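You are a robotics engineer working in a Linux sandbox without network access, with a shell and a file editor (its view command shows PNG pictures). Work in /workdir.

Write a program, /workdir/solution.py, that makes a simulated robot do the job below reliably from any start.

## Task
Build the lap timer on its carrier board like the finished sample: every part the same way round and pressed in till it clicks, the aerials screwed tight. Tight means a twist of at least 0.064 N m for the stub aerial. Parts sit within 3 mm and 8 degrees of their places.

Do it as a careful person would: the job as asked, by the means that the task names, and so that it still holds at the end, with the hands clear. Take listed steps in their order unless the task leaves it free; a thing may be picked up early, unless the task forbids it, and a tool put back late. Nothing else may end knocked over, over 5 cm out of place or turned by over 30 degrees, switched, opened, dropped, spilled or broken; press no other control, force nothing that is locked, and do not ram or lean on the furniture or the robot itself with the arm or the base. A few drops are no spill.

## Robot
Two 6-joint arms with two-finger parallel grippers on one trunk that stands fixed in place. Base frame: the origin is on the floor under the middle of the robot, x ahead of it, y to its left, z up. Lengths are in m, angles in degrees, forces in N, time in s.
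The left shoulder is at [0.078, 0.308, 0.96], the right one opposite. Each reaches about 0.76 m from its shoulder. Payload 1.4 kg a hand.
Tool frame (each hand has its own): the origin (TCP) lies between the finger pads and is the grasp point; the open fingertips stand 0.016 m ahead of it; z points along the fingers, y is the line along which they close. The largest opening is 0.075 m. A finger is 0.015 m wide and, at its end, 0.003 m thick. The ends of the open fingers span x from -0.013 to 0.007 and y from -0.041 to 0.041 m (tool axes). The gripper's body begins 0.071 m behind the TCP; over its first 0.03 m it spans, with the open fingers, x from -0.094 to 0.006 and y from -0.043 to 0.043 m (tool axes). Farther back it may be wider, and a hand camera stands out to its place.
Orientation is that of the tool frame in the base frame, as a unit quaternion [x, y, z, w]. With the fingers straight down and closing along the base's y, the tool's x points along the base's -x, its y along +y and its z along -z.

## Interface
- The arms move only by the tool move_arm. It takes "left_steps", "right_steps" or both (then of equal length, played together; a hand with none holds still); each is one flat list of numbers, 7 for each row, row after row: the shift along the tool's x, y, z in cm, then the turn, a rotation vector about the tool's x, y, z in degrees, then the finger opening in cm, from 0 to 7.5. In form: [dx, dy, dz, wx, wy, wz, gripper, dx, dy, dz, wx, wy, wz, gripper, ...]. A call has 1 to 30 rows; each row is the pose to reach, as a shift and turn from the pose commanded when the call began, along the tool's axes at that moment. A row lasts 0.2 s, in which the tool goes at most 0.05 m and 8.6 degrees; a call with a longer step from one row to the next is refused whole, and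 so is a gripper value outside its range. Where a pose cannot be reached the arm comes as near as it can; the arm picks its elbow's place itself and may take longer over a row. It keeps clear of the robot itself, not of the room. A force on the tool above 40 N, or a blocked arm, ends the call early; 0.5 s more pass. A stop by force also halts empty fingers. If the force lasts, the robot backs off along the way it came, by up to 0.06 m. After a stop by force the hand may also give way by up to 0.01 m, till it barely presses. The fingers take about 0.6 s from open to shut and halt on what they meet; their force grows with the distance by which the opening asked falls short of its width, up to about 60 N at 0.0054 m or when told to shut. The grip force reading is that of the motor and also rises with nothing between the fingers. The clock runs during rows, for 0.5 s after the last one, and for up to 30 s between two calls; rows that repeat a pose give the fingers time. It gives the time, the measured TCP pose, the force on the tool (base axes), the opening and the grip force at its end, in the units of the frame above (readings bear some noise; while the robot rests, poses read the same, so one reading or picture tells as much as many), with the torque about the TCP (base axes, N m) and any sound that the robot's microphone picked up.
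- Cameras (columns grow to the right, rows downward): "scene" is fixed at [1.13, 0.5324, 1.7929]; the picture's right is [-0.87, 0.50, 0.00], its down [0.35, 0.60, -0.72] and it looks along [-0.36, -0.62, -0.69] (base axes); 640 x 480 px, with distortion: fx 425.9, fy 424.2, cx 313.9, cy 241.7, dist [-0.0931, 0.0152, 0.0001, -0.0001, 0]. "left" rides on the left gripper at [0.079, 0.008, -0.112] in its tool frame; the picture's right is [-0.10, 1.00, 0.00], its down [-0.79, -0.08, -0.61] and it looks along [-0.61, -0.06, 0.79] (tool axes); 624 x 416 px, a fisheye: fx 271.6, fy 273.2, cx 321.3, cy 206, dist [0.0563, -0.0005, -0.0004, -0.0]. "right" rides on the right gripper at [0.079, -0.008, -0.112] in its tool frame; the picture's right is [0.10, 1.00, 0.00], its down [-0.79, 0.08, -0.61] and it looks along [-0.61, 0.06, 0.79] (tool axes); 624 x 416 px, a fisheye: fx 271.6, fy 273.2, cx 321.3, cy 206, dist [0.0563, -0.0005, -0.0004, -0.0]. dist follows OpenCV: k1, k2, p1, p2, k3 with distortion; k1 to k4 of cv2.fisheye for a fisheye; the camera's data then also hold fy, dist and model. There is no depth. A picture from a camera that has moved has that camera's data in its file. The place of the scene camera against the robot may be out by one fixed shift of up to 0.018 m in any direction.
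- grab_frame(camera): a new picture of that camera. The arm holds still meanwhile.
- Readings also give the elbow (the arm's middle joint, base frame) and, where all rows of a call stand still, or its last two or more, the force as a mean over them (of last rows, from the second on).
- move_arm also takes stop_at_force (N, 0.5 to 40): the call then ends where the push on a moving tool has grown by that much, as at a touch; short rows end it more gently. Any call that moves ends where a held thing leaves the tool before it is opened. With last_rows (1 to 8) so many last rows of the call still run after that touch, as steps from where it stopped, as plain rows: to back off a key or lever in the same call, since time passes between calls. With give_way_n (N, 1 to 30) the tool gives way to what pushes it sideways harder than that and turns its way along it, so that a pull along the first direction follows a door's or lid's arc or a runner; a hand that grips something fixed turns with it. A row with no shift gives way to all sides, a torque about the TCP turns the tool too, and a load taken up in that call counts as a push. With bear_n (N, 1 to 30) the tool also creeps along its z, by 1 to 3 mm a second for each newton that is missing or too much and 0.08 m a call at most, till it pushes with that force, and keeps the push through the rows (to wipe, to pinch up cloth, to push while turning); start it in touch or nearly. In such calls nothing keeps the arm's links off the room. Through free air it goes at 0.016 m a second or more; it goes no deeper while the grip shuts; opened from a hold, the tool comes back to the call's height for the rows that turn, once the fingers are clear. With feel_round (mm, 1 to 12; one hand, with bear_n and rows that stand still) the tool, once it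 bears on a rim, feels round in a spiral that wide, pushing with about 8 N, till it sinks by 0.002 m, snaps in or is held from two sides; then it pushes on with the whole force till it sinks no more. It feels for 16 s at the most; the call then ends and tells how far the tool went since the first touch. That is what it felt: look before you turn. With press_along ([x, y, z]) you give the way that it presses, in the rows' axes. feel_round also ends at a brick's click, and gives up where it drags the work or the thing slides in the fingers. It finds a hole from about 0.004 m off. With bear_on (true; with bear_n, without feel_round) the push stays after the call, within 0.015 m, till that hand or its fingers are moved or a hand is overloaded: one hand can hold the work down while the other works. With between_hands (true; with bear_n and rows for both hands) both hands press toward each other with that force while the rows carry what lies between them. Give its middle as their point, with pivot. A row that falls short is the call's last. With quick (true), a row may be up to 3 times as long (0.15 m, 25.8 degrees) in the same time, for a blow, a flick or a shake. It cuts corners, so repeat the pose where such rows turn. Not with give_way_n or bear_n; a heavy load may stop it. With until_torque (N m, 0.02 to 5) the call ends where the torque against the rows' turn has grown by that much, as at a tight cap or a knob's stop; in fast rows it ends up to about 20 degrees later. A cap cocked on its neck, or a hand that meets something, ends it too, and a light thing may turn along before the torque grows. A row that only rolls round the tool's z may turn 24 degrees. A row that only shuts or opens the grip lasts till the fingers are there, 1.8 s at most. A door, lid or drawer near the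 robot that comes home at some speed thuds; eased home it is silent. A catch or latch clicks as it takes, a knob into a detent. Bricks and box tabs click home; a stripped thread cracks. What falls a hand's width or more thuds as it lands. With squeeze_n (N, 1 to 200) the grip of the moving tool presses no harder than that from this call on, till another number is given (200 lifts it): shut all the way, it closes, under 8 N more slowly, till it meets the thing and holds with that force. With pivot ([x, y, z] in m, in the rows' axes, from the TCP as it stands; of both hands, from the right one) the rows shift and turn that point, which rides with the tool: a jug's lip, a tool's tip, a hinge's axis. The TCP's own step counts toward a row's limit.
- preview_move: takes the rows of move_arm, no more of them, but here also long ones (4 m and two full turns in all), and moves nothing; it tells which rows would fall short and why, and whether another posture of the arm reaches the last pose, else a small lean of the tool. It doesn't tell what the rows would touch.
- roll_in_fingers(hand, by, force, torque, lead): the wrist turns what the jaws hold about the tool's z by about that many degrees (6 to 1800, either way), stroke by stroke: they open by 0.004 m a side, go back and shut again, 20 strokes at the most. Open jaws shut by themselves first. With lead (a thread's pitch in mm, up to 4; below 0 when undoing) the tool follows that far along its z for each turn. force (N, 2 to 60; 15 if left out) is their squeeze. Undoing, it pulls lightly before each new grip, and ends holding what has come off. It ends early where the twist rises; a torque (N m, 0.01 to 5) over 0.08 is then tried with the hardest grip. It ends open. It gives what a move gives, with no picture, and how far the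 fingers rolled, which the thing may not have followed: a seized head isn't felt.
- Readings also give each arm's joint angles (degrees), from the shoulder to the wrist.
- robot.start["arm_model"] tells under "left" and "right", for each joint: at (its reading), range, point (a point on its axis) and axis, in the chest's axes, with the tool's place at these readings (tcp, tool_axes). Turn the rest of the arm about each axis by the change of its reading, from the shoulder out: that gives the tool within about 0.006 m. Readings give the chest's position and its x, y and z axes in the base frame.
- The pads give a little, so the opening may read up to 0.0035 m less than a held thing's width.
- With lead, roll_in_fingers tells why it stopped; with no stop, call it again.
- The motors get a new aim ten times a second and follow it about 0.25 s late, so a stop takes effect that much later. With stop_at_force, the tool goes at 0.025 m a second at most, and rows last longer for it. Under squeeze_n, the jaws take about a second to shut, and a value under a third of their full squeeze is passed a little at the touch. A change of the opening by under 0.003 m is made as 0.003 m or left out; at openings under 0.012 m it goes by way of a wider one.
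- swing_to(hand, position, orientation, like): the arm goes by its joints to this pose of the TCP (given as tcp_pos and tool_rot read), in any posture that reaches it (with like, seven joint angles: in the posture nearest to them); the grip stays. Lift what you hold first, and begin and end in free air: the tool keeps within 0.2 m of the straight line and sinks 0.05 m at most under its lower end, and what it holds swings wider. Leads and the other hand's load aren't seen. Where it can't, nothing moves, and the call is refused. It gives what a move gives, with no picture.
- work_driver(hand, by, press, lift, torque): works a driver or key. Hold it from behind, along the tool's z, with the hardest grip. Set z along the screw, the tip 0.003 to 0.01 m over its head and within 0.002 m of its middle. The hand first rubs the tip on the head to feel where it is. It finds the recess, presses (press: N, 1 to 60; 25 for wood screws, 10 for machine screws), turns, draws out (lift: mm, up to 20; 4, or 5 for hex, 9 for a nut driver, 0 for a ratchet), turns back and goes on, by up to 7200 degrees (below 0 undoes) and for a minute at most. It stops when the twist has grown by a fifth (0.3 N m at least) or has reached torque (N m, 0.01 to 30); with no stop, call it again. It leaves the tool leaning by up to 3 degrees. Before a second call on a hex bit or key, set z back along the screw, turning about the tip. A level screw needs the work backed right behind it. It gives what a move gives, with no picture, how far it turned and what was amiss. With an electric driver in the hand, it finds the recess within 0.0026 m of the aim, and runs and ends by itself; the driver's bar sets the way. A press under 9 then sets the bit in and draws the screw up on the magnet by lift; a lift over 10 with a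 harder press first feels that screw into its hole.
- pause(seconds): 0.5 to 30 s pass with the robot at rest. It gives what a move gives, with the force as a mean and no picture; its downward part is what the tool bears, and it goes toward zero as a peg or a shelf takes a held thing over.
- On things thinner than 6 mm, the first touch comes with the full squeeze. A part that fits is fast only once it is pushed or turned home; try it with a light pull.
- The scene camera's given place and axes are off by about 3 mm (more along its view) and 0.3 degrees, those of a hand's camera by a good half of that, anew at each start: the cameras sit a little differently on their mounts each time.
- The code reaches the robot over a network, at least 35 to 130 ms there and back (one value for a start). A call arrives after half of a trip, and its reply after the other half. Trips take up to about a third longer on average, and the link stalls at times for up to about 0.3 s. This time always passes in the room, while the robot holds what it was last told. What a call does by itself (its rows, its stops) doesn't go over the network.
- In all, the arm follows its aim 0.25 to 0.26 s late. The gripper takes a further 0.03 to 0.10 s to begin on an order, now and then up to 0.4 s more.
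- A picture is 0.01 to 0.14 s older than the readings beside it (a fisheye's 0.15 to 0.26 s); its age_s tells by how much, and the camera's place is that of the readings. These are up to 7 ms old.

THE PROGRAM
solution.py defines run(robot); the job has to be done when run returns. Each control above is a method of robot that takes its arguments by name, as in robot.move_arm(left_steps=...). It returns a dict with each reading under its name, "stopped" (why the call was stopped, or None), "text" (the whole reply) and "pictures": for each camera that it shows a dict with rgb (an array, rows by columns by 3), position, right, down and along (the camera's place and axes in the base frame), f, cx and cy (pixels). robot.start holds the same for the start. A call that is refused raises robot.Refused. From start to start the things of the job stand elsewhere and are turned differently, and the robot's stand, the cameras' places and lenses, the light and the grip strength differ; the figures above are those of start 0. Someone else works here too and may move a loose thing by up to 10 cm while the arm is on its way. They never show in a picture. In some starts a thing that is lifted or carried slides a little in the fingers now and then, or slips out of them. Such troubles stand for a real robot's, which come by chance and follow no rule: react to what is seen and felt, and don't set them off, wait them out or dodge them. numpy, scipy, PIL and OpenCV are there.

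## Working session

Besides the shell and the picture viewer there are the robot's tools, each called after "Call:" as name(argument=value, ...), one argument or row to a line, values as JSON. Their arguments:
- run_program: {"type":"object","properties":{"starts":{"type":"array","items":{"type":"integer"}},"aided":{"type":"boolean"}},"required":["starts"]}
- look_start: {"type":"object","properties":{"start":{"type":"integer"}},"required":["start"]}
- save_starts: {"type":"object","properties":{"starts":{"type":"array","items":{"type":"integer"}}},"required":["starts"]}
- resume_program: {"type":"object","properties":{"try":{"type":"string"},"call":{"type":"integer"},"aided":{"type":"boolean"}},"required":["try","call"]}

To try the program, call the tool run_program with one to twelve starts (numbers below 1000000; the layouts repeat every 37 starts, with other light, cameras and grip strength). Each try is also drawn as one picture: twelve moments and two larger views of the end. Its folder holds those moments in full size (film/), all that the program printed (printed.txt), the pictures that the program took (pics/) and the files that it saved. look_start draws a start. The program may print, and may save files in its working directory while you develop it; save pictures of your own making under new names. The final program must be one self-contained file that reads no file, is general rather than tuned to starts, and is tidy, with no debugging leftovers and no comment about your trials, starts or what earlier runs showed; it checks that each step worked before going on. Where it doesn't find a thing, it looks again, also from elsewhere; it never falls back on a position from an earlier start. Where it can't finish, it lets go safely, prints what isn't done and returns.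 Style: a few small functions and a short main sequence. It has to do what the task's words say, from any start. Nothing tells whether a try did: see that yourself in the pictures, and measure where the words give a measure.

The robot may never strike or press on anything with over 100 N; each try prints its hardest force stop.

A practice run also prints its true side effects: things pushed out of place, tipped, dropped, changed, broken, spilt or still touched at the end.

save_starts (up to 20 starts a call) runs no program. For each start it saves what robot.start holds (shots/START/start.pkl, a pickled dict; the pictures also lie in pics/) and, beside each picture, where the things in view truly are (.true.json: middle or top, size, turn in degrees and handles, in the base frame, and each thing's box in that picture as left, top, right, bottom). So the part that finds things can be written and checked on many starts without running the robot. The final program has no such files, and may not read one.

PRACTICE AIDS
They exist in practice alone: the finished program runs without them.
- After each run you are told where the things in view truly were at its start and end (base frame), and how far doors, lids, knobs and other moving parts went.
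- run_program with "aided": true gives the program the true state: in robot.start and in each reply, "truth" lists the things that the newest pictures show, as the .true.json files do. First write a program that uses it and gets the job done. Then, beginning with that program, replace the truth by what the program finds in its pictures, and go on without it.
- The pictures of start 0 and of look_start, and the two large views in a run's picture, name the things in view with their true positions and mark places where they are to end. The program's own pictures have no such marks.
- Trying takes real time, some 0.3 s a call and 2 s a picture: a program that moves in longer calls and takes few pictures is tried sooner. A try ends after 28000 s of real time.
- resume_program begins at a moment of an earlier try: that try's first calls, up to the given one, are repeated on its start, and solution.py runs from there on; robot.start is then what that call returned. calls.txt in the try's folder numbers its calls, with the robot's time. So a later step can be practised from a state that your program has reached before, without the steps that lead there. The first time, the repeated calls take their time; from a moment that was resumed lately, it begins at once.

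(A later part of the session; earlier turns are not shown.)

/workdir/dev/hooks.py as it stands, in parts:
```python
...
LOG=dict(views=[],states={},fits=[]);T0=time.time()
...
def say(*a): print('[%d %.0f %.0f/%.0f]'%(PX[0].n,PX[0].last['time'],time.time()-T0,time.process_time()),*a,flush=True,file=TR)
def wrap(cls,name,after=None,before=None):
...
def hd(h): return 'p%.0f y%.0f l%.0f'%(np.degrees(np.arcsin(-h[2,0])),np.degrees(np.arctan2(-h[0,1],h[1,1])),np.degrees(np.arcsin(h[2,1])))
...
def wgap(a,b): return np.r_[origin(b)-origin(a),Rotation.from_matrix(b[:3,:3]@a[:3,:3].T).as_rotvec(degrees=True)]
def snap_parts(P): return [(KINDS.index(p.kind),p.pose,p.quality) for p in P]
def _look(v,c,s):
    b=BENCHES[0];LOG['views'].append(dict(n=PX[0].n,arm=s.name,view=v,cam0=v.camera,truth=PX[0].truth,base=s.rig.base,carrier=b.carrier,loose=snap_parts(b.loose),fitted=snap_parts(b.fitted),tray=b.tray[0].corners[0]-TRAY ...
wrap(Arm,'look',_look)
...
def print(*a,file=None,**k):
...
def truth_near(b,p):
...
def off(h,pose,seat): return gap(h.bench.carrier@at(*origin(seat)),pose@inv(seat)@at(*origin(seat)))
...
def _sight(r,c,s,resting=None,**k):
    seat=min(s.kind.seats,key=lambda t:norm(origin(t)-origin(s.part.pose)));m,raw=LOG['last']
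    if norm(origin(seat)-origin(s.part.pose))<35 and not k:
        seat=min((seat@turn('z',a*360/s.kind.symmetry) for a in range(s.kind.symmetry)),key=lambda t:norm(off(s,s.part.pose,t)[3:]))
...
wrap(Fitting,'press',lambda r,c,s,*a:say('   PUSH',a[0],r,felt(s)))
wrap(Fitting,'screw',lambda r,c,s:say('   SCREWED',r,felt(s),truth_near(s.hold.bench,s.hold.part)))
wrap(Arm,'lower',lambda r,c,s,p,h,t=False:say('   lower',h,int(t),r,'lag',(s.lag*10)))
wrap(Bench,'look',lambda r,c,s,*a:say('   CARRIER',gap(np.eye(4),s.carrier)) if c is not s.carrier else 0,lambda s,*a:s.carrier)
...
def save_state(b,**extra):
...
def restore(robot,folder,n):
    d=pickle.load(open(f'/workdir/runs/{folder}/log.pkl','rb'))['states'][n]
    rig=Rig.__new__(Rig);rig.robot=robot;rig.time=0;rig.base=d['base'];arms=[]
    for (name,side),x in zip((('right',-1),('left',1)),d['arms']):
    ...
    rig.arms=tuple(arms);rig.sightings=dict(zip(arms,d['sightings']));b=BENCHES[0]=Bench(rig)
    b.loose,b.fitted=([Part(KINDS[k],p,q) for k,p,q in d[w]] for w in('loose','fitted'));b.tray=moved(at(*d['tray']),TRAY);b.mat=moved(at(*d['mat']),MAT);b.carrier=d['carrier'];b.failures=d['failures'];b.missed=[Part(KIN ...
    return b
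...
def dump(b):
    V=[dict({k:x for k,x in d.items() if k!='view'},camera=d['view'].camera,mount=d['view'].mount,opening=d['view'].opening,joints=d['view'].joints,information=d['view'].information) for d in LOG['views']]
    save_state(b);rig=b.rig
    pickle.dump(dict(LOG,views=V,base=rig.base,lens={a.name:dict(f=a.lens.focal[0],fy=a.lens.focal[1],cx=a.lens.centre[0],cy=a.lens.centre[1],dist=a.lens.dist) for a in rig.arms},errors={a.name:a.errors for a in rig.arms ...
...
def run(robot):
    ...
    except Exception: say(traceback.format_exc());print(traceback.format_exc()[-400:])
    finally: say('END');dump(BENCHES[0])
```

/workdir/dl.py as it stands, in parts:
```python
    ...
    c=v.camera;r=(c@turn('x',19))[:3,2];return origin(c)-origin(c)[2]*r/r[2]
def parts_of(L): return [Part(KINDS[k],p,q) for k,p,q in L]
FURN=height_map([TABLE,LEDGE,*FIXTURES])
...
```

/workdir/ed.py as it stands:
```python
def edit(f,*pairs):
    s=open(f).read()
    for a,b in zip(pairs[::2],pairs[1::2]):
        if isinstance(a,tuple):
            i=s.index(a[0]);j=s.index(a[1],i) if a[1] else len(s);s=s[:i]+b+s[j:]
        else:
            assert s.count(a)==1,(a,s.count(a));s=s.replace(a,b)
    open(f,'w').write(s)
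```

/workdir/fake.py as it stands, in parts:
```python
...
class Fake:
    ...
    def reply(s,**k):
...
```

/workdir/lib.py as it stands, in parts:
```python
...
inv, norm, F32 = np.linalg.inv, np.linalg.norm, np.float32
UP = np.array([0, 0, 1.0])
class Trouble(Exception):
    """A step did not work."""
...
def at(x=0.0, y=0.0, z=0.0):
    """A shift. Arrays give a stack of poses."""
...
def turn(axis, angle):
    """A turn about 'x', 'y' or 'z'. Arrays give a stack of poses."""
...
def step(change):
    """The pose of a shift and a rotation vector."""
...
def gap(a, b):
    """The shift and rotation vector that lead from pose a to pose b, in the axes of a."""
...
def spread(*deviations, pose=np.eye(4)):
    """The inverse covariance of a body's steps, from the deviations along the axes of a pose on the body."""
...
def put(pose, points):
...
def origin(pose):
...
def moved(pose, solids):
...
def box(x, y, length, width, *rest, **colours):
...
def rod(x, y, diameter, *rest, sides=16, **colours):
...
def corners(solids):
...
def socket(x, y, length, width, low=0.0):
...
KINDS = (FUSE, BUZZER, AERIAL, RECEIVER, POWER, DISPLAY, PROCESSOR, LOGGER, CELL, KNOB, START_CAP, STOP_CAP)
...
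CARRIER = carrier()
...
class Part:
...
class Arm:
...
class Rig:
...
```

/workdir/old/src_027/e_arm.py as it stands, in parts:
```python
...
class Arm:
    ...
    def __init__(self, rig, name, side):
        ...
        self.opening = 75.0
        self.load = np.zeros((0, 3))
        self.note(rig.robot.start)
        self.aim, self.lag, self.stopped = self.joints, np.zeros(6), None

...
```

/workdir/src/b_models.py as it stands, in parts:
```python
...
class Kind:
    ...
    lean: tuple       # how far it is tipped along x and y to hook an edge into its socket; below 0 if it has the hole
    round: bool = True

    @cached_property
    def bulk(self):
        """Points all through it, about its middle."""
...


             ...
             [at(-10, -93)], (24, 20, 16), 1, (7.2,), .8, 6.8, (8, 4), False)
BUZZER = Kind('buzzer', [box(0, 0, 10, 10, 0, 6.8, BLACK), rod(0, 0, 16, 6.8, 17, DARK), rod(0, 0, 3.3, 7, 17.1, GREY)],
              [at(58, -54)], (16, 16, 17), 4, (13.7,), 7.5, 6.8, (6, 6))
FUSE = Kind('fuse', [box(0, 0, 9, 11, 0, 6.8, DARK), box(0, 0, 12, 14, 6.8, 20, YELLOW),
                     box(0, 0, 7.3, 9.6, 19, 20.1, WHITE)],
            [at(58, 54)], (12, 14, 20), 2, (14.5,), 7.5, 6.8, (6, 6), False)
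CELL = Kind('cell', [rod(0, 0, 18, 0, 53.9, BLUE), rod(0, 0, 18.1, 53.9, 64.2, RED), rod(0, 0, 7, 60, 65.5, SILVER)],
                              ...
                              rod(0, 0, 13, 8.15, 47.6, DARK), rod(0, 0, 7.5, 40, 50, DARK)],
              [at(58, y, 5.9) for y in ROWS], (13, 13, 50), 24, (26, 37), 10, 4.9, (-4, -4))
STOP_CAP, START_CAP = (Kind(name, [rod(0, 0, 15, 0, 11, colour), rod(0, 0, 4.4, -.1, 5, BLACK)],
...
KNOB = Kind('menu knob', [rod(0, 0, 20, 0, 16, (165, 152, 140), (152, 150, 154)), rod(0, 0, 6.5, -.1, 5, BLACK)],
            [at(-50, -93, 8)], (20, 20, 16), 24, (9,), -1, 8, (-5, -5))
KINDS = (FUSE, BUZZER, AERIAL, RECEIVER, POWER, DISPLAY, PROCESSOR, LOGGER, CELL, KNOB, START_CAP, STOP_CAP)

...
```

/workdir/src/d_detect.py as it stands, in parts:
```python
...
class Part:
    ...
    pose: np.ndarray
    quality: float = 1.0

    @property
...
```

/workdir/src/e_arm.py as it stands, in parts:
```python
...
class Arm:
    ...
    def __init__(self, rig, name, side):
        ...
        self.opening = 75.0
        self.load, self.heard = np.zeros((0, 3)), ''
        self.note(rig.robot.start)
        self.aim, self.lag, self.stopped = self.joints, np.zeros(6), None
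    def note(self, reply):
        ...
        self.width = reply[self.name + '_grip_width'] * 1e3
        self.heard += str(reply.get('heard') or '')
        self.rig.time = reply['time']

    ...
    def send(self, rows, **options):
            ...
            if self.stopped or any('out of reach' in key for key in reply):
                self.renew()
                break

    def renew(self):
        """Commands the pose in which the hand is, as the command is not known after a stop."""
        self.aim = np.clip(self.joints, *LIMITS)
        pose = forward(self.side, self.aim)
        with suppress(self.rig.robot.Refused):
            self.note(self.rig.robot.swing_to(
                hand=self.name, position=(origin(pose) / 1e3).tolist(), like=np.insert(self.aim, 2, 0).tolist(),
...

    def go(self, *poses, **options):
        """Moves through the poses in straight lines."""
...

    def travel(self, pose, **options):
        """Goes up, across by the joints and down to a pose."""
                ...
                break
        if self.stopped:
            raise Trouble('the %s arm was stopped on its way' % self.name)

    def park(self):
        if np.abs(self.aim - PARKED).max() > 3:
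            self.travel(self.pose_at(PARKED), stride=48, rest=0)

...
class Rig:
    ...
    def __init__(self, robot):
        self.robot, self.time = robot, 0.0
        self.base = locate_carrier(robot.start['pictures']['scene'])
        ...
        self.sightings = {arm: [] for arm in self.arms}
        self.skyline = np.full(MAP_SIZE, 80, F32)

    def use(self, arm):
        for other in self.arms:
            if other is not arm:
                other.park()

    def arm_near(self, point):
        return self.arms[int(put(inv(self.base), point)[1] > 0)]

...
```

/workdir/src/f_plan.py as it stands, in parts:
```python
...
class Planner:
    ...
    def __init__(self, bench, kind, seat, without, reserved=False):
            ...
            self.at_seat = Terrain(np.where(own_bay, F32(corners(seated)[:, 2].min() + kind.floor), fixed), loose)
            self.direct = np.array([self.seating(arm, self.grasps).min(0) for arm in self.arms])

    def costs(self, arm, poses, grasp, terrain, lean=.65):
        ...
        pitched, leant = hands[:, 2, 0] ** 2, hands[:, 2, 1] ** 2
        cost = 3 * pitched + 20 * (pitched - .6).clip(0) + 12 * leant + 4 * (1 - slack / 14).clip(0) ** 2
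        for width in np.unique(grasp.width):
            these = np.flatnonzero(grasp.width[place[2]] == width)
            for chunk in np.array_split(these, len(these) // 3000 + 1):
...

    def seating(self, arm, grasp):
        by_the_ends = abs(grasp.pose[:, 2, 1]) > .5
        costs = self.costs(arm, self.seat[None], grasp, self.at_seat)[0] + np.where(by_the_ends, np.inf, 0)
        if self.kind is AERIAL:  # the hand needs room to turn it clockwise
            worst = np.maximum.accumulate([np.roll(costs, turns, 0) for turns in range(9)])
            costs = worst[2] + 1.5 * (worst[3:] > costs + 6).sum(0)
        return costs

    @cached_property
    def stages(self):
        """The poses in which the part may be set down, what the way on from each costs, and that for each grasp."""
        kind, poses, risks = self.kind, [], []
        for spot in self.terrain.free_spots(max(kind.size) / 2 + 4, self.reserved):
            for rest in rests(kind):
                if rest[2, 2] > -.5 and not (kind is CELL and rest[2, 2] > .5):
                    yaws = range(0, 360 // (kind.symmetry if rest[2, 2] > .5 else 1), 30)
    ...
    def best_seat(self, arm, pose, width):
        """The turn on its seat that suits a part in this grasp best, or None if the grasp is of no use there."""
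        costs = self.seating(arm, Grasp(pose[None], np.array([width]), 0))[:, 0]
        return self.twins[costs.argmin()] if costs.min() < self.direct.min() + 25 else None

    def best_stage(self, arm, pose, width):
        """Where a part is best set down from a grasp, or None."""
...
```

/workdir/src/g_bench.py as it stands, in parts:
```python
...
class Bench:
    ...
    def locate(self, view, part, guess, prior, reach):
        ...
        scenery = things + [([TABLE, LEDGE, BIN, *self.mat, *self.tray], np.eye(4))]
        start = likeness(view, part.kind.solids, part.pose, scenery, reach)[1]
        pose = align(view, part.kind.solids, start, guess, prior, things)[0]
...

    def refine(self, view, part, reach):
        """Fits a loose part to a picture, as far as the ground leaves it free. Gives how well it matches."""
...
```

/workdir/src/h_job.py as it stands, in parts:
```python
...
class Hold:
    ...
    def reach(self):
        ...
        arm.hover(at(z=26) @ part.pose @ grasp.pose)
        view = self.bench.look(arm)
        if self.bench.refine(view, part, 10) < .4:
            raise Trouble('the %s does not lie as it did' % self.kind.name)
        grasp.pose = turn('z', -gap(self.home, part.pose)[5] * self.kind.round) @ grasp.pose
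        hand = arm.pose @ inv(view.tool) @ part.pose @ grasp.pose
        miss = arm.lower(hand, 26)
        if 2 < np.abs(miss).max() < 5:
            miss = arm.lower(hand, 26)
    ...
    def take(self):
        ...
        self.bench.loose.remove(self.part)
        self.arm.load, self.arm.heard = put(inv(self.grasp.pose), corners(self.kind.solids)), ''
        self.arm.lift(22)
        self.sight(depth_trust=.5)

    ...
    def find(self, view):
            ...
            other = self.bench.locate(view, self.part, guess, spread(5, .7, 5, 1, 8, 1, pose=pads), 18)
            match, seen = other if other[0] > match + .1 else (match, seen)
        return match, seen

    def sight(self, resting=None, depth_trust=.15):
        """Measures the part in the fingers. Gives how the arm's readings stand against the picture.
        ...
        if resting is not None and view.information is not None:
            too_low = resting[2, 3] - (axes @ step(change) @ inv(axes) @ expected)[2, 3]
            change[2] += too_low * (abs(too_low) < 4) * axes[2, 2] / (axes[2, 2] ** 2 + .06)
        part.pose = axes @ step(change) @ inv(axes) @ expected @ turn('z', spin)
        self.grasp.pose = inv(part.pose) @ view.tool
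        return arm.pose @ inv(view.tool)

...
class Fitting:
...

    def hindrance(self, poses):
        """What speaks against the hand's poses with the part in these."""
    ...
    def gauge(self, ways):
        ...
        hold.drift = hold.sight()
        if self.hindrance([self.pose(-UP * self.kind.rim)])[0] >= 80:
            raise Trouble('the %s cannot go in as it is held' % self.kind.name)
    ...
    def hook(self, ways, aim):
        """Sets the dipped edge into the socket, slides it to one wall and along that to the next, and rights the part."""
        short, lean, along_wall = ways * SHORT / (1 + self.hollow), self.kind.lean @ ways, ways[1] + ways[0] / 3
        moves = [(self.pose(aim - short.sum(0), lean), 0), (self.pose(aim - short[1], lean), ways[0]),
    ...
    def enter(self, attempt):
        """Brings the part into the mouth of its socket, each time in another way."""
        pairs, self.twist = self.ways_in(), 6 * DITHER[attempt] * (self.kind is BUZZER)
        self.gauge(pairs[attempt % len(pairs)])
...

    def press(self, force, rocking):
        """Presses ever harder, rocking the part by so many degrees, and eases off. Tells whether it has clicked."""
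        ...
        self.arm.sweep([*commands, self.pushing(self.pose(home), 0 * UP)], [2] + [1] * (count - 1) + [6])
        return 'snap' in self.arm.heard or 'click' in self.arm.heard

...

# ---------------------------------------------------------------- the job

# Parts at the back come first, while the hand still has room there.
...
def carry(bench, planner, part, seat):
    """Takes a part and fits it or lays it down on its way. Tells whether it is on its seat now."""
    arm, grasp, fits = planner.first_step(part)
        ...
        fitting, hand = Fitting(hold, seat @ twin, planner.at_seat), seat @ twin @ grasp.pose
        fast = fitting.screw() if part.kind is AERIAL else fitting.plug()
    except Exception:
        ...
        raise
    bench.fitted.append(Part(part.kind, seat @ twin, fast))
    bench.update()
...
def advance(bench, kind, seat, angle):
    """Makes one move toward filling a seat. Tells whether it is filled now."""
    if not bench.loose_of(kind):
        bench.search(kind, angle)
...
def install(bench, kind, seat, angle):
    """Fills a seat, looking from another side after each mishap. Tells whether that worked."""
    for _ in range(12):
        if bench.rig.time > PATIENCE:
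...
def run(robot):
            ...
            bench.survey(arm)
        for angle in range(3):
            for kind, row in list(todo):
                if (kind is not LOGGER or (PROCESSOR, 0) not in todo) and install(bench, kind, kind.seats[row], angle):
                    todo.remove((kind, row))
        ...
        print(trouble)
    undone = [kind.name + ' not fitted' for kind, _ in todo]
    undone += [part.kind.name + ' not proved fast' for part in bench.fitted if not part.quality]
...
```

```bash
cd /workdir; cp -r src old/src_028; cat > p1.py <<'E'
from ed import edit
edit('src/b_models.py',
"""    round: bool = True

""","""    round: bool = True
    guises: tuple = ()  # what else it may look like

""",
("BUZZER = Kind(","FUSE = Kind("),
"""BUZZER = Kind('buzzer', [box(0, 0, 10.2, 10.2, 0, 5.9, BLACK), rod(0, 0, 16, 5.9, 17, DARK), rod(0, 0, 3.3, 7, 17.1, GREY)],
              [at(58, -54)], (16, 16, 17), 4, (14,), 8.5, 6.8, (6, 6))
""",
"(12, 14, 20), 2, (14.5,), 7.5,","(12, 14, 20), 2, (15.5,), 8.5,",
"24, (26, 37), 10,","24, (27, 40), 10,",
"""24, (9,), -1, 8, (-5, -5))
""","""24, (9,), -1, 8, (-5, -5),
            guises=[[rod(0, 0, 18.6, 15, 16, (grey, grey, grey + 6))] for grey in (40, 110, 180)])  # it mirrors
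""")
edit('src/e_arm.py',
"        self.load, self.heard = np.zeros((0, 3)), ''\n","        self.load = np.zeros((0, 3))\n",
"""        self.heard += str(reply.get('heard') or '')
        self.rig.time""","""        self.rig.heard += str(reply.get('heard') or '')
        self.rig.time""",
"""        self.heard += str(reply.get('heard') or '')
        left,""","""        self.rig.heard += str(reply.get('heard') or '')
        left,""",
"""                self.renew()
                break
""","""                self.aim = np.clip(self.joints, *LIMITS)
                self.rig.renew()
                break
""",
('''        """Commands the pose in which the hand is''',"        pose = forward("),
'''        """Commands the arm's aim outright; all other moves are steps from the last command."""
''',
("    def travel(","        if self.stopped:\n            raise"),
'''    def travel(self, pose, rest=1):
        """Goes up, across by the joints and down to a pose."""
        for _ in range(3):
            start, goal = self.pose_at(self.aim), self.solve(pose)
            across = self.raised(self.pose_at(np.linspace(self.aim, goal, 25)))
            up = self.rows(self.aim, self.line(start, across[0]), 30)
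            over = self.rows(up[-1], self.solve(across), 42)
            down = self.rows(over[-1], self.line(across[-1], pose), 22)
            self.send(np.vstack([up, over, over[-1], down, *[down[-1]] * rest]))
            if self.stopped or np.abs(self.aim - goal).max() < 4:
                break
''',
"PARKED), stride=48, rest=0)","PARKED), rest=0)",
"""    def go(self, *poses""",'''    def follow(self, path, **options):
        """Plays a path of joints, each told ahead by as much as its friction keeps it back."""
        self.play(np.clip(path + FRICTION * np.tanh(3 * np.gradient(path, axis=0)), *LIMITS), **options)

    def go(self, *poses''',
"self.robot, self.time = robot, 0.0","self.robot, self.time, self.heard = robot, 0.0, ''",
"""80, F32)

""",'''80, F32)
        self.renew()

    def renew(self):
        """At the start and after a stop the commands of both arms are not known."""
        for arm in self.arms:
            arm.renew()

''')
edit('src/f_plan.py',
"""4 * (1 - slack / 14).clip(0) ** 2
""","""4 * (1 - slack / 14).clip(0) ** 2
        cost += (-arm.side * hands[:, 1, 3] - 130).clip(0) / 15  # far across the body an arm's errors are little known
""",
("    def seating(","    @cached_property\n    def stages"),
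'''    def seating(self, arm, grasp):
        """What each grasp costs at the seat. Jaws round a module's ends would land on its sockets."""
        by_the_ends = abs(grasp.pose[:, :3, 1]) @ [self.kind.symmetry == 1, 0, 1] > .5
        return self.costs(arm, self.seat[None], grasp, self.at_seat)[0] + np.where(by_the_ends, np.inf, 0)

    def swings(self, arm, grasp):
        """The same for a hand that turns the part clockwise on its seat by 0, 15, 30 ... degrees."""
        costs = self.seating(arm, grasp)
        return np.maximum.accumulate([np.roll(costs, turns, 0) for turns in range(10 if self.kind is AERIAL else 1)])

    def fitting(self, arm, grasp):
        """What fitting costs, by the part's turn and the grasp. An aerial's thread must be started at once."""
        return self.swings(arm, grasp)[2 * (self.kind is AERIAL)]

''',
"np.array([self.seating(arm, self.grasps).min(0)","np.array([self.fitting(arm, self.grasps).min(0)",
"costs = self.seating(arm, Grasp(pose[None]","costs = self.fitting(arm, Grasp(pose[None]",
"    def best_stage(",'''    def best_swing(self):
        """The arm and the grasp with which a part on its seat is best worked at, and the turn of a stroke."""
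        costs = np.stack([self.swings(arm, self.grasps) for arm in self.arms], -1).T + self.grasps.cost[:, None, None]
        costs = costs + 40 / (np.arange(costs.shape[-1]) + .01)
        if costs.min() == np.inf:
            raise Trouble('the %s cannot be reached on its seat' % self.kind.name)
        arm, index, twin, steps = np.unravel_index(costs.argmin(), costs.shape)
        return self.arms[arm], Grasp(self.twins[twin] @ self.grasps.pose[index], self.grasps.width[index], 0), 15 * steps

    def best_stage(''')
edit('src/g_bench.py',
("        start = likeness(","    def refine("),
'''        fits = [(*likeness(view, solids, part.pose, scenery, reach), solids) for solids in (part.kind.solids, *part.kind.guises)]
        _, pose, solids = max(fits, key=lambda fit: fit[0])
        pose, spin = align(view, solids, pose, guess, prior, things)[0], np.eye(4)
        if part.kind is BUZZER:  # only its small plug shows its turn
            spin = max(turn('z', np.arange(-45, 45, 5)), key=lambda spin: likeness(view, solids, pose @ spin, scenery)[0])
            solids, prior = moved(spin, solids), inv(inv(prior) + np.diag([0, 0, 0, 0, 0, 100]))
            pose = align(view, solids, pose, guess, prior, things, (1.3, .9, .9, .9))[0]
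        return likeness(view, solids, pose, scenery)[0], pose @ spin

''')
edit('src/d_detect.py',"""    quality: float = 1.0
""","""    quality: float = 1.0  # of a loose part: how well it was seen; of a fitted one: whether it proved fast
    turned: float = 0.0   # how far it has been screwed on
""")
E
python p1.py
```

```text
(no output)
```

```bash
cd /workdir; cat > p2.py <<'E'
from ed import edit
edit('src/h_job.py',
("        view = self.bench.look(arm)\n        if self.bench.refine","        hand = arm.pose @ inv(view.tool) @ part.pose"),
"""        view = self.bench.look(arm)
        if self.bench.refine(view, part, 10) < .4:
            if all(norm(origin(failed) - part.middle) > 35 for failed in self.bench.failures):
                raise Trouble('the %s does not lie as it did' % self.kind.name)
            part.pose = self.home  # it was found here twice, and just shows badly from this side
        self.planned = grasp.pose = turn('z', -gap(self.home, part.pose)[5] * self.kind.round) @ grasp.pose
""",
"self.arm.load, self.arm.heard =","self.arm.load, self.bench.rig.heard =",
"self.sight(depth_trust=.5)","self.sight(depth_trust=.5, spin_trust=self.kind is BUZZER)",
"other if other[0] > match + .1 else","other if other[0] > max(match + .1, .5) else",
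"def sight(self, resting=None, depth_trust=.15):","def sight(self, resting=None, depth_trust=.15, spin_trust=0):",
"""            too_low = resting[2, 3] - (axes @ step(change) @ inv(axes) @ expected)[2, 3]
""","""            height = np.clip(resting[2, 3], seen[2, 3] - 1.3, seen[2, 3] + 1.8)
            too_low = height - (axes @ step(change) @ inv(axes) @ expected)[2, 3]
""",
"""@ expected @ turn('z', spin)
        self.grasp.pose = inv(part.pose) @ view.tool
""","""@ expected @ turn('z', spin * spin_trust)
        self.grasp.pose, self.planned = inv(part.pose) @ view.tool, turn('z', -spin * spin_trust) @ self.planned
""",
"    def hindrance(",'''    def offset(self, pose):
        """How far a pose of the part is beside its seat, over it and tilted."""
        change = gap(self.hold.bench.carrier @ at(*self.centre), pose @ inv(self.seat) @ at(*self.centre))
        return np.array([norm(change[:2]), change[2], norm(change[3:5])])

    def sits(self, pose):
        """Tells whether the part is in its socket or on its stud, if only just."""
        return (self.offset(pose) < [5, self.kind.rim * .7, 8]).all()

    def clicked(self):
        return 'snap' in self.arm.rig.heard or 'click' in self.arm.rig.heard

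    def hindrance(''',
"[self.pose(-UP * self.kind.rim)])[0] >= 80","[self.pose(-UP * self.kind.rim / 2)])[0] >= 80",
"ways * SHORT / (1 + self.hollow),","ways * (1 if self.hollow else SHORT),",
("        pairs, self.twist = self.ways_in()","    def press("),
'''        pairs, self.twist = self.ways_in(), 4 * DITHER[attempt] * (self.kind is BUZZER)
        ways = pairs[attempt % len(pairs)]
        self.gauge(ways)
        self.hook(ways, self.away * (.8 * self.hollow + 1.8 * DITHER[attempt] * np.sign(ways.sum(0) @ self.away)))

''',
("        return 'snap' in self.arm.heard","\n# ---------------------------------------------------------------- the job"),
'''        return self.clicked()

    def plug(self):
        """Presses the part in. Tells whether it clicked; if not, it sits in its socket."""
        hold = self.hold
        for attempt in range(len(DITHER)):
            self.enter(attempt)
            beside, over, _ = self.offset(inv(hold.drift) @ self.arm.pose @ inv(hold.grasp.pose))
            if beside < 5 and over < self.kind.rim + 1.5 and (self.press(21, 0) or self.press(28, 3)):
                return True
            hold.sight(depth_trust=.6)
            if self.sits(hold.part.pose) or not hold.comes_free():
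                return self.clicked()
        raise Trouble('the %s did not go into its socket' % self.kind.name)

    def start_thread(self):
        """Sets the aerial on its stud and gives it a first turn."""
        hold = self.hold
        for attempt in range(len(DITHER)):
            self.enter(attempt)
            hold.drift = hold.sight()
            if self.sits(hold.part.pose):
                costs = self.hindrance([self.pose(-UP * 3, twist=-angle) for angle in range(30, 140, 5)])
                self.stroke(25 + 5 * np.argmax(np.r_[costs, np.inf] > 14), 4, squeeze_n=22)
                return False
            hold.comes_free()
        raise Trouble('the aerial did not go onto its stud')

    def stroke(self, angle, force, **options):
        """Turns the aerial clockwise while bearing on it, and eases off. Leads the carrier back if it has crept."""
        arm, start, shares = self.arm, self.arm.pose, np.linspace(0, 1, 13)
        stud = put(self.hold.drift @ self.hold.bench.carrier, self.centre)
        homeward = np.clip((self.centre - stud) * [.3, .3, 0], -2, 2)
        hands = at(*np.outer(homeward, shares)) @ at(*stud) @ turn('z', -angle * shares) @ at(*-stud) @ start
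        arm.follow(np.array([arm.pushing(hand, stud, -force * UP) for hand in hands]), rest=0, **options)
        if not arm.stopped:
            arm.play(arm.solve(hands[-1]), 30, rest=0)
        self.hold.part.turned -= gap(np.eye(4), arm.pose @ inv(start))[5]


class Fastening(Fitting):
    """The work on a part that sits on its seat and is not yet fast."""

    def sight_carrier(self):
        view = self.hold.bench.look(self.arm)
        if view.information is not None:
            self.hold.drift = self.arm.pose @ inv(view.tool)
        return view.information is not None

    def hand(self, twist=0):
        return self.hold.hand(self.pose(-UP * self.kind.rim / 2, twist=twist))

    def approach(self, opening):
        arm = self.arm
        arm.rig.use(arm)
        arm.opening, arm.rig.heard = opening, ''
        arm.hover(at(z=26) @ self.hand())
        if not self.sight_carrier():
            raise Trouble('the carrier does not show from over the %s' % self.kind.name)
        arm.lower(self.hand(), 26, True)

    def push_home(self):
        """Presses on the part's top with the shut fingertips. Tells whether it clicked."""
        hand = self.seat @ self.hold.grasp.pose
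        tip = put(hand, [np.clip(-40 * hand[2, 0], -6, 5), 0, FINGER[0, 0]])
        top = np.r_[self.centre[:2], corners(self.hold.part.solids)[:, 2].max()]
        self.hold.grasp.pose = inv(self.seat) @ at(*top - tip) @ hand
        self.approach(0)
        return self.press(30, 0)

    def screw(self, angle):
        """Screws the aerial on, stroke by stroke. Tells whether it stood the twist that makes it tight."""
        arm, part, opening = self.arm, self.hold.part, self.hold.grasp.width + PLAY + 3
        self.approach(opening)
        for _ in range(int(max(THREAD - part.turned, 0) + 720) // angle):
            down = part.turned > THREAD
            arm.grip(0, squeeze_n=40 if down else 22, rest=0)
            self.hold.check_grip()
            self.sight_carrier()
            self.stroke(angle, 1 if down else 4, **dict(swing=4, until_torque=TIGHT) if down else {})
            if arm.stopped:
                return down and 'torque' in arm.stopped
            arm.grip(opening, rest=0)
            arm.follow(arm.solve(np.array([self.hand(twist) for twist in np.linspace(-angle, 0, 13)])), rest=0)
        return False

    def review(self):
        """Looks whether the part still sits on its seat. If not, it counts as loose again."""
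        bench, part = self.hold.bench, self.hold.part
        view = bench.look_at(self.arm, put(bench.carrier, part.middle), 170, 3)
        seen = Part(self.kind, self.pose(-UP * self.kind.rim / 2))
        bench.fitted.remove(part)
        match, seen.pose = bench.locate(view, seen, seen.pose, spread(1.5, 1.5, 3, 5, 5, 5), 8)
        if match > .4 and self.sits(seen.pose):
            bench.fitted.append(part)
        else:
            bench.loose.append(seen)
        bench.update()

''',
"""Takes a part and fits it or lays it down on its way. Tells whether it is on its seat now.""","""Takes a part and fits it or lays it down on its way. Tells whether it is fast on its seat now.""",
"fitting.screw() if","fitting.start_thread() if",
("    bench.fitted.append(Part(part.kind, seat @ twin, fast))","    if not bench.loose_of(kind):"),
'''    bench.fitted.append(Part(part.kind, seat @ twin, fast, part.turned))
    bench.update()
    hold.let_go()
    return fast


def fasten(bench, part):
    """Screws on or pushes home a part that sits on its seat. Tells whether it is fast now."""
    planner = Planner(bench, part.kind, bench.carrier @ part.pose, [])
    arm, grasp, angle = planner.best_swing()
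    work, hand = Fastening(Hold(bench, arm, part, grasp), part.pose, planner.at_seat), planner.seat @ grasp.pose
    try:
        part.quality = work.screw(max(angle, 15)) if part.kind is AERIAL else work.push_home()
    finally:
        work.hold.let_go()
        if not part.quality:
            bench.failures.append(hand)
            work.review()
    return part.quality


def advance(bench, kind, seat, angle):
    """Makes one move toward filling a seat. Tells whether a part is fast on it now."""
    for part in bench.fitted:
        if np.allclose(origin(part.pose), origin(seat)):
            return part.quality or fasten(bench, part)
''',
"for _ in range(12):","for _ in range(14):",
"""        for angle in range(3):
""","""        for angle in range(3):
            bench.missed.clear()
""",
("    undone = [kind.name",None),
"""    print('Not done: ' + ', '.join(kind.name for kind, _ in todo) if todo else 'The lap timer is built.')
""")
edit('dev/hooks.py',
"def _look(v,c,s):\n",'''def light(d):
    v=d.pop('view',None)
    if v: d.update(camera=v.camera,mount=v.mount,opening=v.opening,joints=v.joints,information=v.information)
    return d
def _look(v,c,s):
    if len(LOG['views'])>8: light(LOG['views'][-8])
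''',
("    V=[dict({k:x","    save_state(b);rig"),"    V=[light(d) for d in LOG['views']]\n",
"[(KINDS.index(p.kind),p.pose,p.quality) for p in P]","[(KINDS.index(p.kind),p.pose,p.quality,p.turned) for p in P]",
"([Part(KINDS[k],p,q) for k,p,q in d[w]]","([Part(KINDS[k],*p) for k,*p in d[w]]",
"[Part(KINDS[k],p,q) for k,p,q in d['missed']]","[Part(KINDS[k],*p) for k,*p in d['missed']]",
"rig.time=0;","rig.time=0;rig.heard='';",
"if norm(origin(seat)-origin(s.part.pose))<35 and not k:","if norm(origin(seat)-origin(s.part.pose))<35 and 'spin_trust' not in k:",
("wrap(Fitting,'screw'","wrap(Arm,'lower'"),'''wrap(Fastening,'screw',lambda r,c,s,a:say('   SCREWED',r,a,'%.0f'%s.hold.part.turned,truth_near(s.hold.bench,s.hold.part)))
wrap(Fitting,'stroke',lambda r,c,s,a,f,**k:say('   STROKE',a,f,'%.0f'%s.hold.part.turned,'w%.1f'%s.arm.width,'stud',put(s.hold.drift@s.hold.bench.carrier,s.centre)-s.centre,'hand',c,truth_near(s.hold.bench,s.hold.part)),lambda s,*a,**k:wgap(s.hand(),s.arm.pose) if isinstance(s,Fastening) else 0)
wrap(Planner,'best_swing',lambda r,c,s:say('  FASTEN',r[0].name,hd(s.seat@r[1].pose),origin(r[1].pose),r[2],'slack %.0f'%r[0].slack(s.seat@r[1].pose)))
wrap(Fastening,'sight_carrier',lambda r,c,s:r or say('   NO CARRIER'))
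wrap(Fastening,'review',lambda r,c,s:say('  REVIEW',s.hold.part in s.hold.bench.fitted))
wrap(Fitting,'sits',lambda r,c,s,p:say('   SITS',r,s.offset(p)))
''',
"    finally: say('END')","    finally: import resource;say('END',resource.getrusage(0).ru_maxrss//1024,'MB')")
edit('dl.py',"[Part(KINDS[k],p,q) for k,p,q in L]","[Part(KINDS[k],*p) for k,*p in L]")
E
python p2.py; cat dev/short.py; cat pl.py | head -30; export OMP_NUM_THREADS=1 OPENBLAS_NUM_THREADS=1; python build.py dev/hooks.py; (time python fake.py 3 > f3.out 2>&1) 2>&1 | grep real; tail -5 f3.out; tail -2 runs/fake3/trace.txt; grep -c TROUBLE runs/fake3/trace.txt
```

```text
PATIENCE=2400
# offline planner check on true layouts
from dl import *
import sys,time
from multiprocessing import Pool
B=json.load(open('boards.json'))
class FB:
    def fixed_heights(s): return height_map([x for p in s.fitted for x in p.solids],s.H)
H0=height_map([TABLE,*MAT,*TRAY,*FIXTURES]);G0=height_map([TABLE,*MAT,TRAY[0]])
ORDER=[(FUSE,0),(BUZZER,0),(AERIAL,1),(AERIAL,2),(AERIAL,0),(AERIAL,3),(RECEIVER,1),(RECEIVER,2),(RECEIVER,0),(RECEIVER,3),(POWER,0),(DISPLAY,0),(PROCESSOR,0),(LOGGER,0),(CELL,0),(CELL,1),(KNOB,0),(START_CAP,0),(STOP_CAP,0)]
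def parts(s,b):
    P=[];rng=np.random.default_rng(s)
    for t in common_dev.truth(s):
        k=NAMES[t['name']];c=np.array(t['centre'])*1e3-[*b,771.6]
        if k is CELL: R=turn('z',t['yaw'])@turn('y',90)
        elif t['tilt']>60: R=turn('z',t['yaw'])@turn('y',90)
        else: R=turn('z',t['yaw']+90)
        p=Part(k,at(*c)@R@at(z=-k.size[2]/2));z=corners(p.solids)[:,2].min();p.pose=at(z=max(height_at(G0,c),BENCH)-z)@p.pose;P.append(p)
    for k in (KNOB,START_CAP,STOP_CAP):
        while 1:
            c=np.array([rng.uniform(-165,-90),rng.uniform(-100,300),0])
            if min(norm((p.middle-c)[:2]) for p in P)>45 and abs(height_at(grow(H0,12),c)-height_at(G0,c))<.1: break
        P.append(Part(k,at(c[0],c[1],height_at(G0,c))))
    return P
def desc(arm,h): return f"{arm.name[0]}{np.degrees(np.arcsin(-h[2,0])):.0f}"+(f"/{np.degrees(np.arcsin(h[2,1])):.0f}" if abs(h[2,1])>.05 else '')
def one(s):
    t0=time.process_time();b=FB();r=type('R',(),dict(start=common_dev.start(s)));b.rig=Rig(r);c=-origin(b.rig.base)[:2];c[0]=round(c[0]/50)*50+2;b.rig.base=at(*-c,-767.6)
    b.loose,b.fitted,b.failures,b.H=parts(s,c),[],[],H0;out=[];n=0
    for k,i in ORDER:
        seat=k.seats[i];txt=k.name.split()[-1 if k is not POWER else 0][:4]+':'
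        for _ in range(4):
real	6m9.226s
The lap timer is built.
FAKE 3 seated 19 sim time 2013 cpu 369 []
[1262 2013 368/369] RESULT The lap timer is built. 
[1262 2013 368/369] END 345 MB
6
```

```bash
cd /workdir; ls; ls dev; wc -l src/*; grep -n TROUBLE runs/fake3/trace.txt | head -20; cat dev/hooks.py
```

```text
__pycache__
b1.py
b2.py
b3.py
b4.py
ba.py
bmodel.py
boards.json
build.py
buz.pkl
c1.py
cams.pkl
common_dev.py
core.py
dev
dl.py
dv.py
e1.py
ed.py
ev.pkl
ev.py
ev2.pkl
ev2.py
f1.out
f3.out
fake.py
fits.pkl
k1.py
k2.py
k3.py
k4.py
l1.py
l2.py
lag.npy
lib.py
mont.py
old
p.out
p1.py
p2.py
pics
pl.py
pm0.py
r1.py
runs
sh.py
shots
sm.py
sm.sh
solution.py
src
st.py
st2.py
st3.py
st4.py
start0
survey.pkl
t1.py
t2.py
t3.py
t4.py
t5.py
tr.sh
trace.txt
v
vis.py
hooks.py
short.py
survey.py
x1.py
x2.py
x3.py
x4.py
x5.py
   132 src/a_geometry.py
   153 src/b_models.py
   291 src/c_vision.py
   278 src/d_detect.py
   335 src/e_arm.py
   175 src/f_plan.py
   136 src/g_bench.py
   433 src/h_job.py
  1933 total
520:[787 1245 234/235] TROUBLE the video receiver did not go into its socket 
576:[849 1339 251/252] TROUBLE the hand does not hold the power module squarely 
584:[859 1354 256/257] TROUBLE the hand does not hold the power module squarely 
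592:[869 1369 261/262] TROUBLE the hand does not hold the power module squarely 
616:[897 1411 282/283] TROUBLE the hand does not hold the power module squarely 
743:[1038 1630 322/323] TROUBLE the display did not go into its socket 
import pickle,time,sys,traceback,copy
np.set_printoptions(precision=1,suppress=True,linewidth=200,legacy='1.25')
LOG=dict(views=[],states={},fits=[]);T0=time.time()
class Proxy:
    def __init__(s,r): s.r=r;s.start=r.start;s.Refused=r.Refused;s.n=0;s.last=r.start;s.truth=None
    def __getattr__(s,k):
        f=getattr(s.r,k)
        def g(**kw):
            s.n+=1
            try: r=f(**kw)
            except s.Refused as e: say('   REFUSED',k,str(e)[:200]);raise
            if 'time' in r: s.last=r
            if r.get('truth'): s.truth=r['truth']
            ex={a:b for a,b in r.items() if ('out of reach' in a or a in('stopped','heard')) and b}
            if ex: say('   <%s>'%k,str(ex)[:260])
            return r
        return g
PX=[None];BENCHES=[None]
TR=open('trace.txt','w')
def say(*a): print('[%d %.0f %.0f/%.0f]'%(PX[0].n,PX[0].last['time'],time.time()-T0,time.process_time()),*a,flush=True,file=TR)
def wrap(cls,name,after=None,before=None):
    f=getattr(cls,name) if cls else globals()[name]
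    def g(*a,**k):
        c=before(*a,**k) if before else None
        r=f(*a,**k)
        if after: after(r,c,*a,**k)
        return r
    setattr(cls,name,g) if cls else globals().__setitem__(name,g)
def hd(h): return 'p%.0f y%.0f l%.0f'%(np.degrees(np.arcsin(-h[2,0])),np.degrees(np.arctan2(-h[0,1],h[1,1])),np.degrees(np.arcsin(h[2,1])))
def pd(p): return '%s %s yaw %.0f tilt %.0f q%.2f'%(p.kind.name,p.middle,np.degrees(np.arctan2(*(p.pose[1::-1,0] if abs(p.pose[2,2])>.7 else p.pose[1::-1,2]))),np.degrees(np.arccos(np.clip(p.pose[2,2],-1,1))),p.quality)
def wgap(a,b): return np.r_[origin(b)-origin(a),Rotation.from_matrix(b[:3,:3]@a[:3,:3].T).as_rotvec(degrees=True)]
def snap_parts(P): return [(KINDS.index(p.kind),p.pose,p.quality,p.turned) for p in P]
def light(d):
    v=d.pop('view',None)
    if v: d.update(camera=v.camera,mount=v.mount,opening=v.opening,joints=v.joints,information=v.information)
    return d
def _look(v,c,s):
    if len(LOG['views'])>8: light(LOG['views'][-8])
    b=BENCHES[0];LOG['views'].append(dict(n=PX[0].n,arm=s.name,view=v,cam0=v.camera,truth=PX[0].truth,base=s.rig.base,carrier=b.carrier,loose=snap_parts(b.loose),fitted=snap_parts(b.fitted),tray=b.tray[0].corners[0]-TRAY[0].corners[0],mat=b.mat[0].corners[0]-MAT[0].corners[0]))
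wrap(Arm,'look',_look)
def _locate(r,c,s,view,part,guess,prior,*a,**k):
    LOG['fits'].append(dict(view=len(LOG['views'])-1,kind=KINDS.index(part.kind),start=c,guess=guess,prior=prior,pose=r[1],match=r[0]))
    say('   locate v%d m%.2f'%(len(LOG['views'])-1,r[0]),'moved',wgap(c,r[1]),'reg',None if view.information is None else wgap(LOG['views'][-1]['cam0']@inv(view.mount),view.tool))
wrap(Bench,'locate',_locate,lambda s,view,part,*a,**k:part.pose)
wrap(Bench,'scan',lambda r,c,s,v,centre,radius:say(' scan v%d'%(len(LOG['views'])-1),centre,[pd(p) for p in s.loose if p not in c] if radius<100 else [p.kind.name[:9] for p in s.loose if p not in c]),lambda s,*a:list(s.loose))
wrap(Hold,'take',lambda r,c,s:say('  taken w%.1f'%s.arm.width,'slip',gap(s.planned,s.grasp.pose)),lambda s:say(' take',pd(s.part),s.arm.name,hd(s.part.pose@s.grasp.pose),'cost %.1f'%s.grasp.cost))
wrap(Planner,'best_seat',lambda r,c,s,arm,g,w:say('  goal SEAT',None if r is None else (hd(s.seat@r@g),'slack %.0f'%arm.slack(s.seat@r@g))))
wrap(Planner,'best_stage',lambda r,c,s,arm,g,w:say('  goal stage',None if r is None else (origin(r),hd(r@g),'slack %.0f'%arm.slack(r@g))))
wrap(Hold,'comes_free',lambda r,c,s:say('   FREE',r,'%.1f'%(s.arm.pose[2,3]-c)),lambda s:s.arm.pose[2,3])
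wrap(Hold,'abandon',None,lambda s,p:say('  ABANDON w%.1f'%s.arm.width,origin(s.arm.pose)))
wrap(Hold,'find',lambda r,c,s,v:LOG.__setitem__('last',r))
wrap(Bench,'search',None,lambda s,k,a:say(' SEARCH',k.name,a))
wrap(None,'in_the_way',lambda r,c,*a:r and say(' BLOCKER',pd(r),a[-1]))
def print(*a,file=None,**k):
    import builtins
    if file: return builtins.print(*a,file=file,**k)
    e=sys.exc_info()[1]
    say('TROUBLE' if e else 'RESULT',*a,'' if e is None or isinstance(e,Trouble) else 'Error '+traceback.format_exc()[-900:])
    if not e: builtins.print(*a)
    elif not isinstance(e,(Trouble,PX[0].Refused)):
        LOG['bugs']=LOG.get('bugs',0)+1
        if LOG['bugs']>2: raise e
def truth_near(b,p):
    T=[t for t in PX[0].truth or [] if t['name']==NAMES[KINDS.index(p.kind)]]
    t=min(T,key=lambda t:norm(put(b.rig.base,np.multiply(t['centre'],1e3))-p.middle),default=None)
    return t and (put(b.rig.base,np.multiply(t['centre'],1e3)),t['yaw'],t['tilt'])
NAMES=['yellow fuse','round buzzer','stub aerial','video receiver module','red power module','blue display module','green processor module','purple logger module','round cell','menu knob','green key cap','red key cap']
def off(h,pose,seat): return gap(h.bench.carrier@at(*origin(seat)),pose@inv(seat)@at(*origin(seat)))
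def felt(f): return off(f.hold,inv(f.hold.drift)@f.arm.pose@inv(f.hold.grasp.pose),f.seat)
def _sight(r,c,s,resting=None,**k):
    seat=min(s.kind.seats,key=lambda t:norm(origin(t)-origin(s.part.pose)));m,raw=LOG['last']
    if norm(origin(seat)-origin(s.part.pose))<35 and 'spin_trust' not in k:
        seat=min((seat@turn('z',a*360/s.kind.symmetry) for a in range(s.kind.symmetry)),key=lambda t:norm(off(s,s.part.pose,t)[3:]))
        say('   AT' if resting is None else '   ON',off(s,s.part.pose,seat),'raw',off(s,raw,seat),'slip',gap(s.planned,s.grasp.pose),'m%.2f'%m,'' if resting is None else 'want z%.1f'%off(s,resting,seat)[2])
    if s.kind is BUZZER: say('   SPIN',pd(s.part),truth_near(s.bench,s.part))
wrap(Hold,'sight',_sight)
wrap(Fitting,'hook',lambda r,c,s,w,aim:say('   HOOKED',w.sum(0)[:2],aim[:2],felt(s)))
wrap(Fitting,'press',lambda r,c,s,*a:say('   PUSH',a[0],r,felt(s)))
wrap(Fastening,'screw',lambda r,c,s,a:say('   SCREWED',r,a,'%.0f'%s.hold.part.turned,truth_near(s.hold.bench,s.hold.part)))
wrap(Fitting,'stroke',lambda r,c,s,a,f,**k:say('   STROKE',a,f,'%.0f'%s.hold.part.turned,'w%.1f'%s.arm.width,'stud',put(s.hold.drift@s.hold.bench.carrier,s.centre)-s.centre,'hand',c,truth_near(s.hold.bench,s.hold.part)),lambda s,*a,**k:wgap(s.hand(),s.arm.pose) if isinstance(s,Fastening) else 0)
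wrap(Planner,'best_swing',lambda r,c,s:say('  FASTEN',r[0].name,hd(s.seat@r[1].pose),origin(r[1].pose),r[2],'slack %.0f'%r[0].slack(s.seat@r[1].pose)))
wrap(Fastening,'sight_carrier',lambda r,c,s:r or say('   NO CARRIER'))
wrap(Fastening,'review',lambda r,c,s:say('  REVIEW',s.hold.part in s.hold.bench.fitted))
wrap(Fitting,'sits',lambda r,c,s,p:say('   SITS',r,s.offset(p)))
wrap(Arm,'lower',lambda r,c,s,p,h,t=False:say('   lower',h,int(t),r,'lag',(s.lag*10)))
wrap(Bench,'look',lambda r,c,s,*a:say('   CARRIER',gap(np.eye(4),s.carrier)) if c is not s.carrier else 0,lambda s,*a:s.carrier)
ARMKEYS=('errors','tcp_sightings','opening','load','aim','lag','stopped','lens')
def save_state(b,**extra):
    LOG['states'][PX[0].n]=copy.deepcopy(dict(base=b.rig.base,arms=[{k:(vars(a)[k] if k!='lens' else dict(f=a.lens.focal[0],fy=a.lens.focal[1],cx=a.lens.centre[0],cy=a.lens.centre[1],dist=a.lens.dist)) for k in ARMKEYS} for a in b.rig.arms],sightings=[b.rig.sightings[a] for a in b.rig.arms],carrier=b.carrier,failures=b.failures,missed=snap_parts(b.missed),loose=snap_parts(b.loose),fitted=snap_parts(b.fitted),tray=b.tray[0].corners[0]-TRAY[0].corners[0],mat=b.mat[0].corners[0]-MAT[0].corners[0],extra=extra,time=PX[0].last['time']))
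def restore(robot,folder,n):
    d=pickle.load(open(f'/workdir/runs/{folder}/log.pkl','rb'))['states'][n]
    rig=Rig.__new__(Rig);rig.robot=robot;rig.time=0;rig.heard='';rig.base=d['base'];arms=[]
    for (name,side),x in zip((('right',-1),('left',1)),d['arms']):
        a=Arm.__new__(Arm);vars(a).update(x,rig=rig,name=name,side=side);a.lens=Lens(dict(x['lens'],rgb=np.zeros((416,624,3))));a.joints=a.aim;a.width=a.opening;a.heard='';arms.append(a)
        if name+'_tcp_pos' in robot.start: a.note(robot.start)
    rig.arms=tuple(arms);rig.sightings=dict(zip(arms,d['sightings']));b=BENCHES[0]=Bench(rig)
    b.loose,b.fitted=([Part(KINDS[k],*p) for k,*p in d[w]] for w in('loose','fitted'));b.tray=moved(at(*d['tray']),TRAY);b.mat=moved(at(*d['mat']),MAT);b.carrier=d['carrier'];b.failures=d['failures'];b.missed=[Part(KINDS[k],*p) for k,*p in d['missed']];b.update();robot.n=n;b.extra=d.get('extra',{})
    return b
def find_state(robot):
    import glob
    for f in sorted(glob.glob('/workdir/runs/0[2-9]*/calls.txt'))[::-1]:
        for l in open(f):
            w=l.split()
            if len(w)>2 and w[0].isdigit() and abs(float(w[1])-robot.start['time'])<.06:
                try:
                    b=restore(robot,f.split('/')[-2],int(w[0]))
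                    if max(np.abs(a.aim-a.joints).max() for a in b.rig.arms)<4: say('RESUMED',f,w[0]);return b,f.split('/')[-2],int(w[0])
                except (KeyError,FileNotFoundError): pass
def dump(b):
    V=[light(d) for d in LOG['views']]
    save_state(b);rig=b.rig
    pickle.dump(dict(LOG,views=V,base=rig.base,lens={a.name:dict(f=a.lens.focal[0],fy=a.lens.focal[1],cx=a.lens.centre[0],cy=a.lens.centre[1],dist=a.lens.dist) for a in rig.arms},errors={a.name:a.errors for a in rig.arms},tcp={a.name:a.tcp_sightings for a in rig.arms},sightings={a.name:rig.sightings[a] for a in rig.arms}),open('log.pkl','wb'))
wrap(None,'install',None,lambda b,k,seat,a:say('INSTALL',k.name,origin(seat)))
wrap(None,'advance',None,lambda b,*a:save_state(b))
wrap(Bench,'__init__',lambda r,c,s,rig:BENCHES.__setitem__(0,s))
def begin(robot):
    b=Bench(Rig(robot))
    for arm in b.rig.arms: b.rig.calibrate(arm);b.survey(arm)
    for p in b.loose: say('   ',pd(p))
    return b
_run=run
def run(robot):
    robot=PX[0]=Proxy(robot)
    try: globals().get('main',_run)(robot)
    except Exception: say(traceback.format_exc());print(traceback.format_exc()[-400:])
    finally: import resource;say('END',resource.getrusage(0).ru_maxrss//1024,'MB');dump(BENCHES[0])
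```

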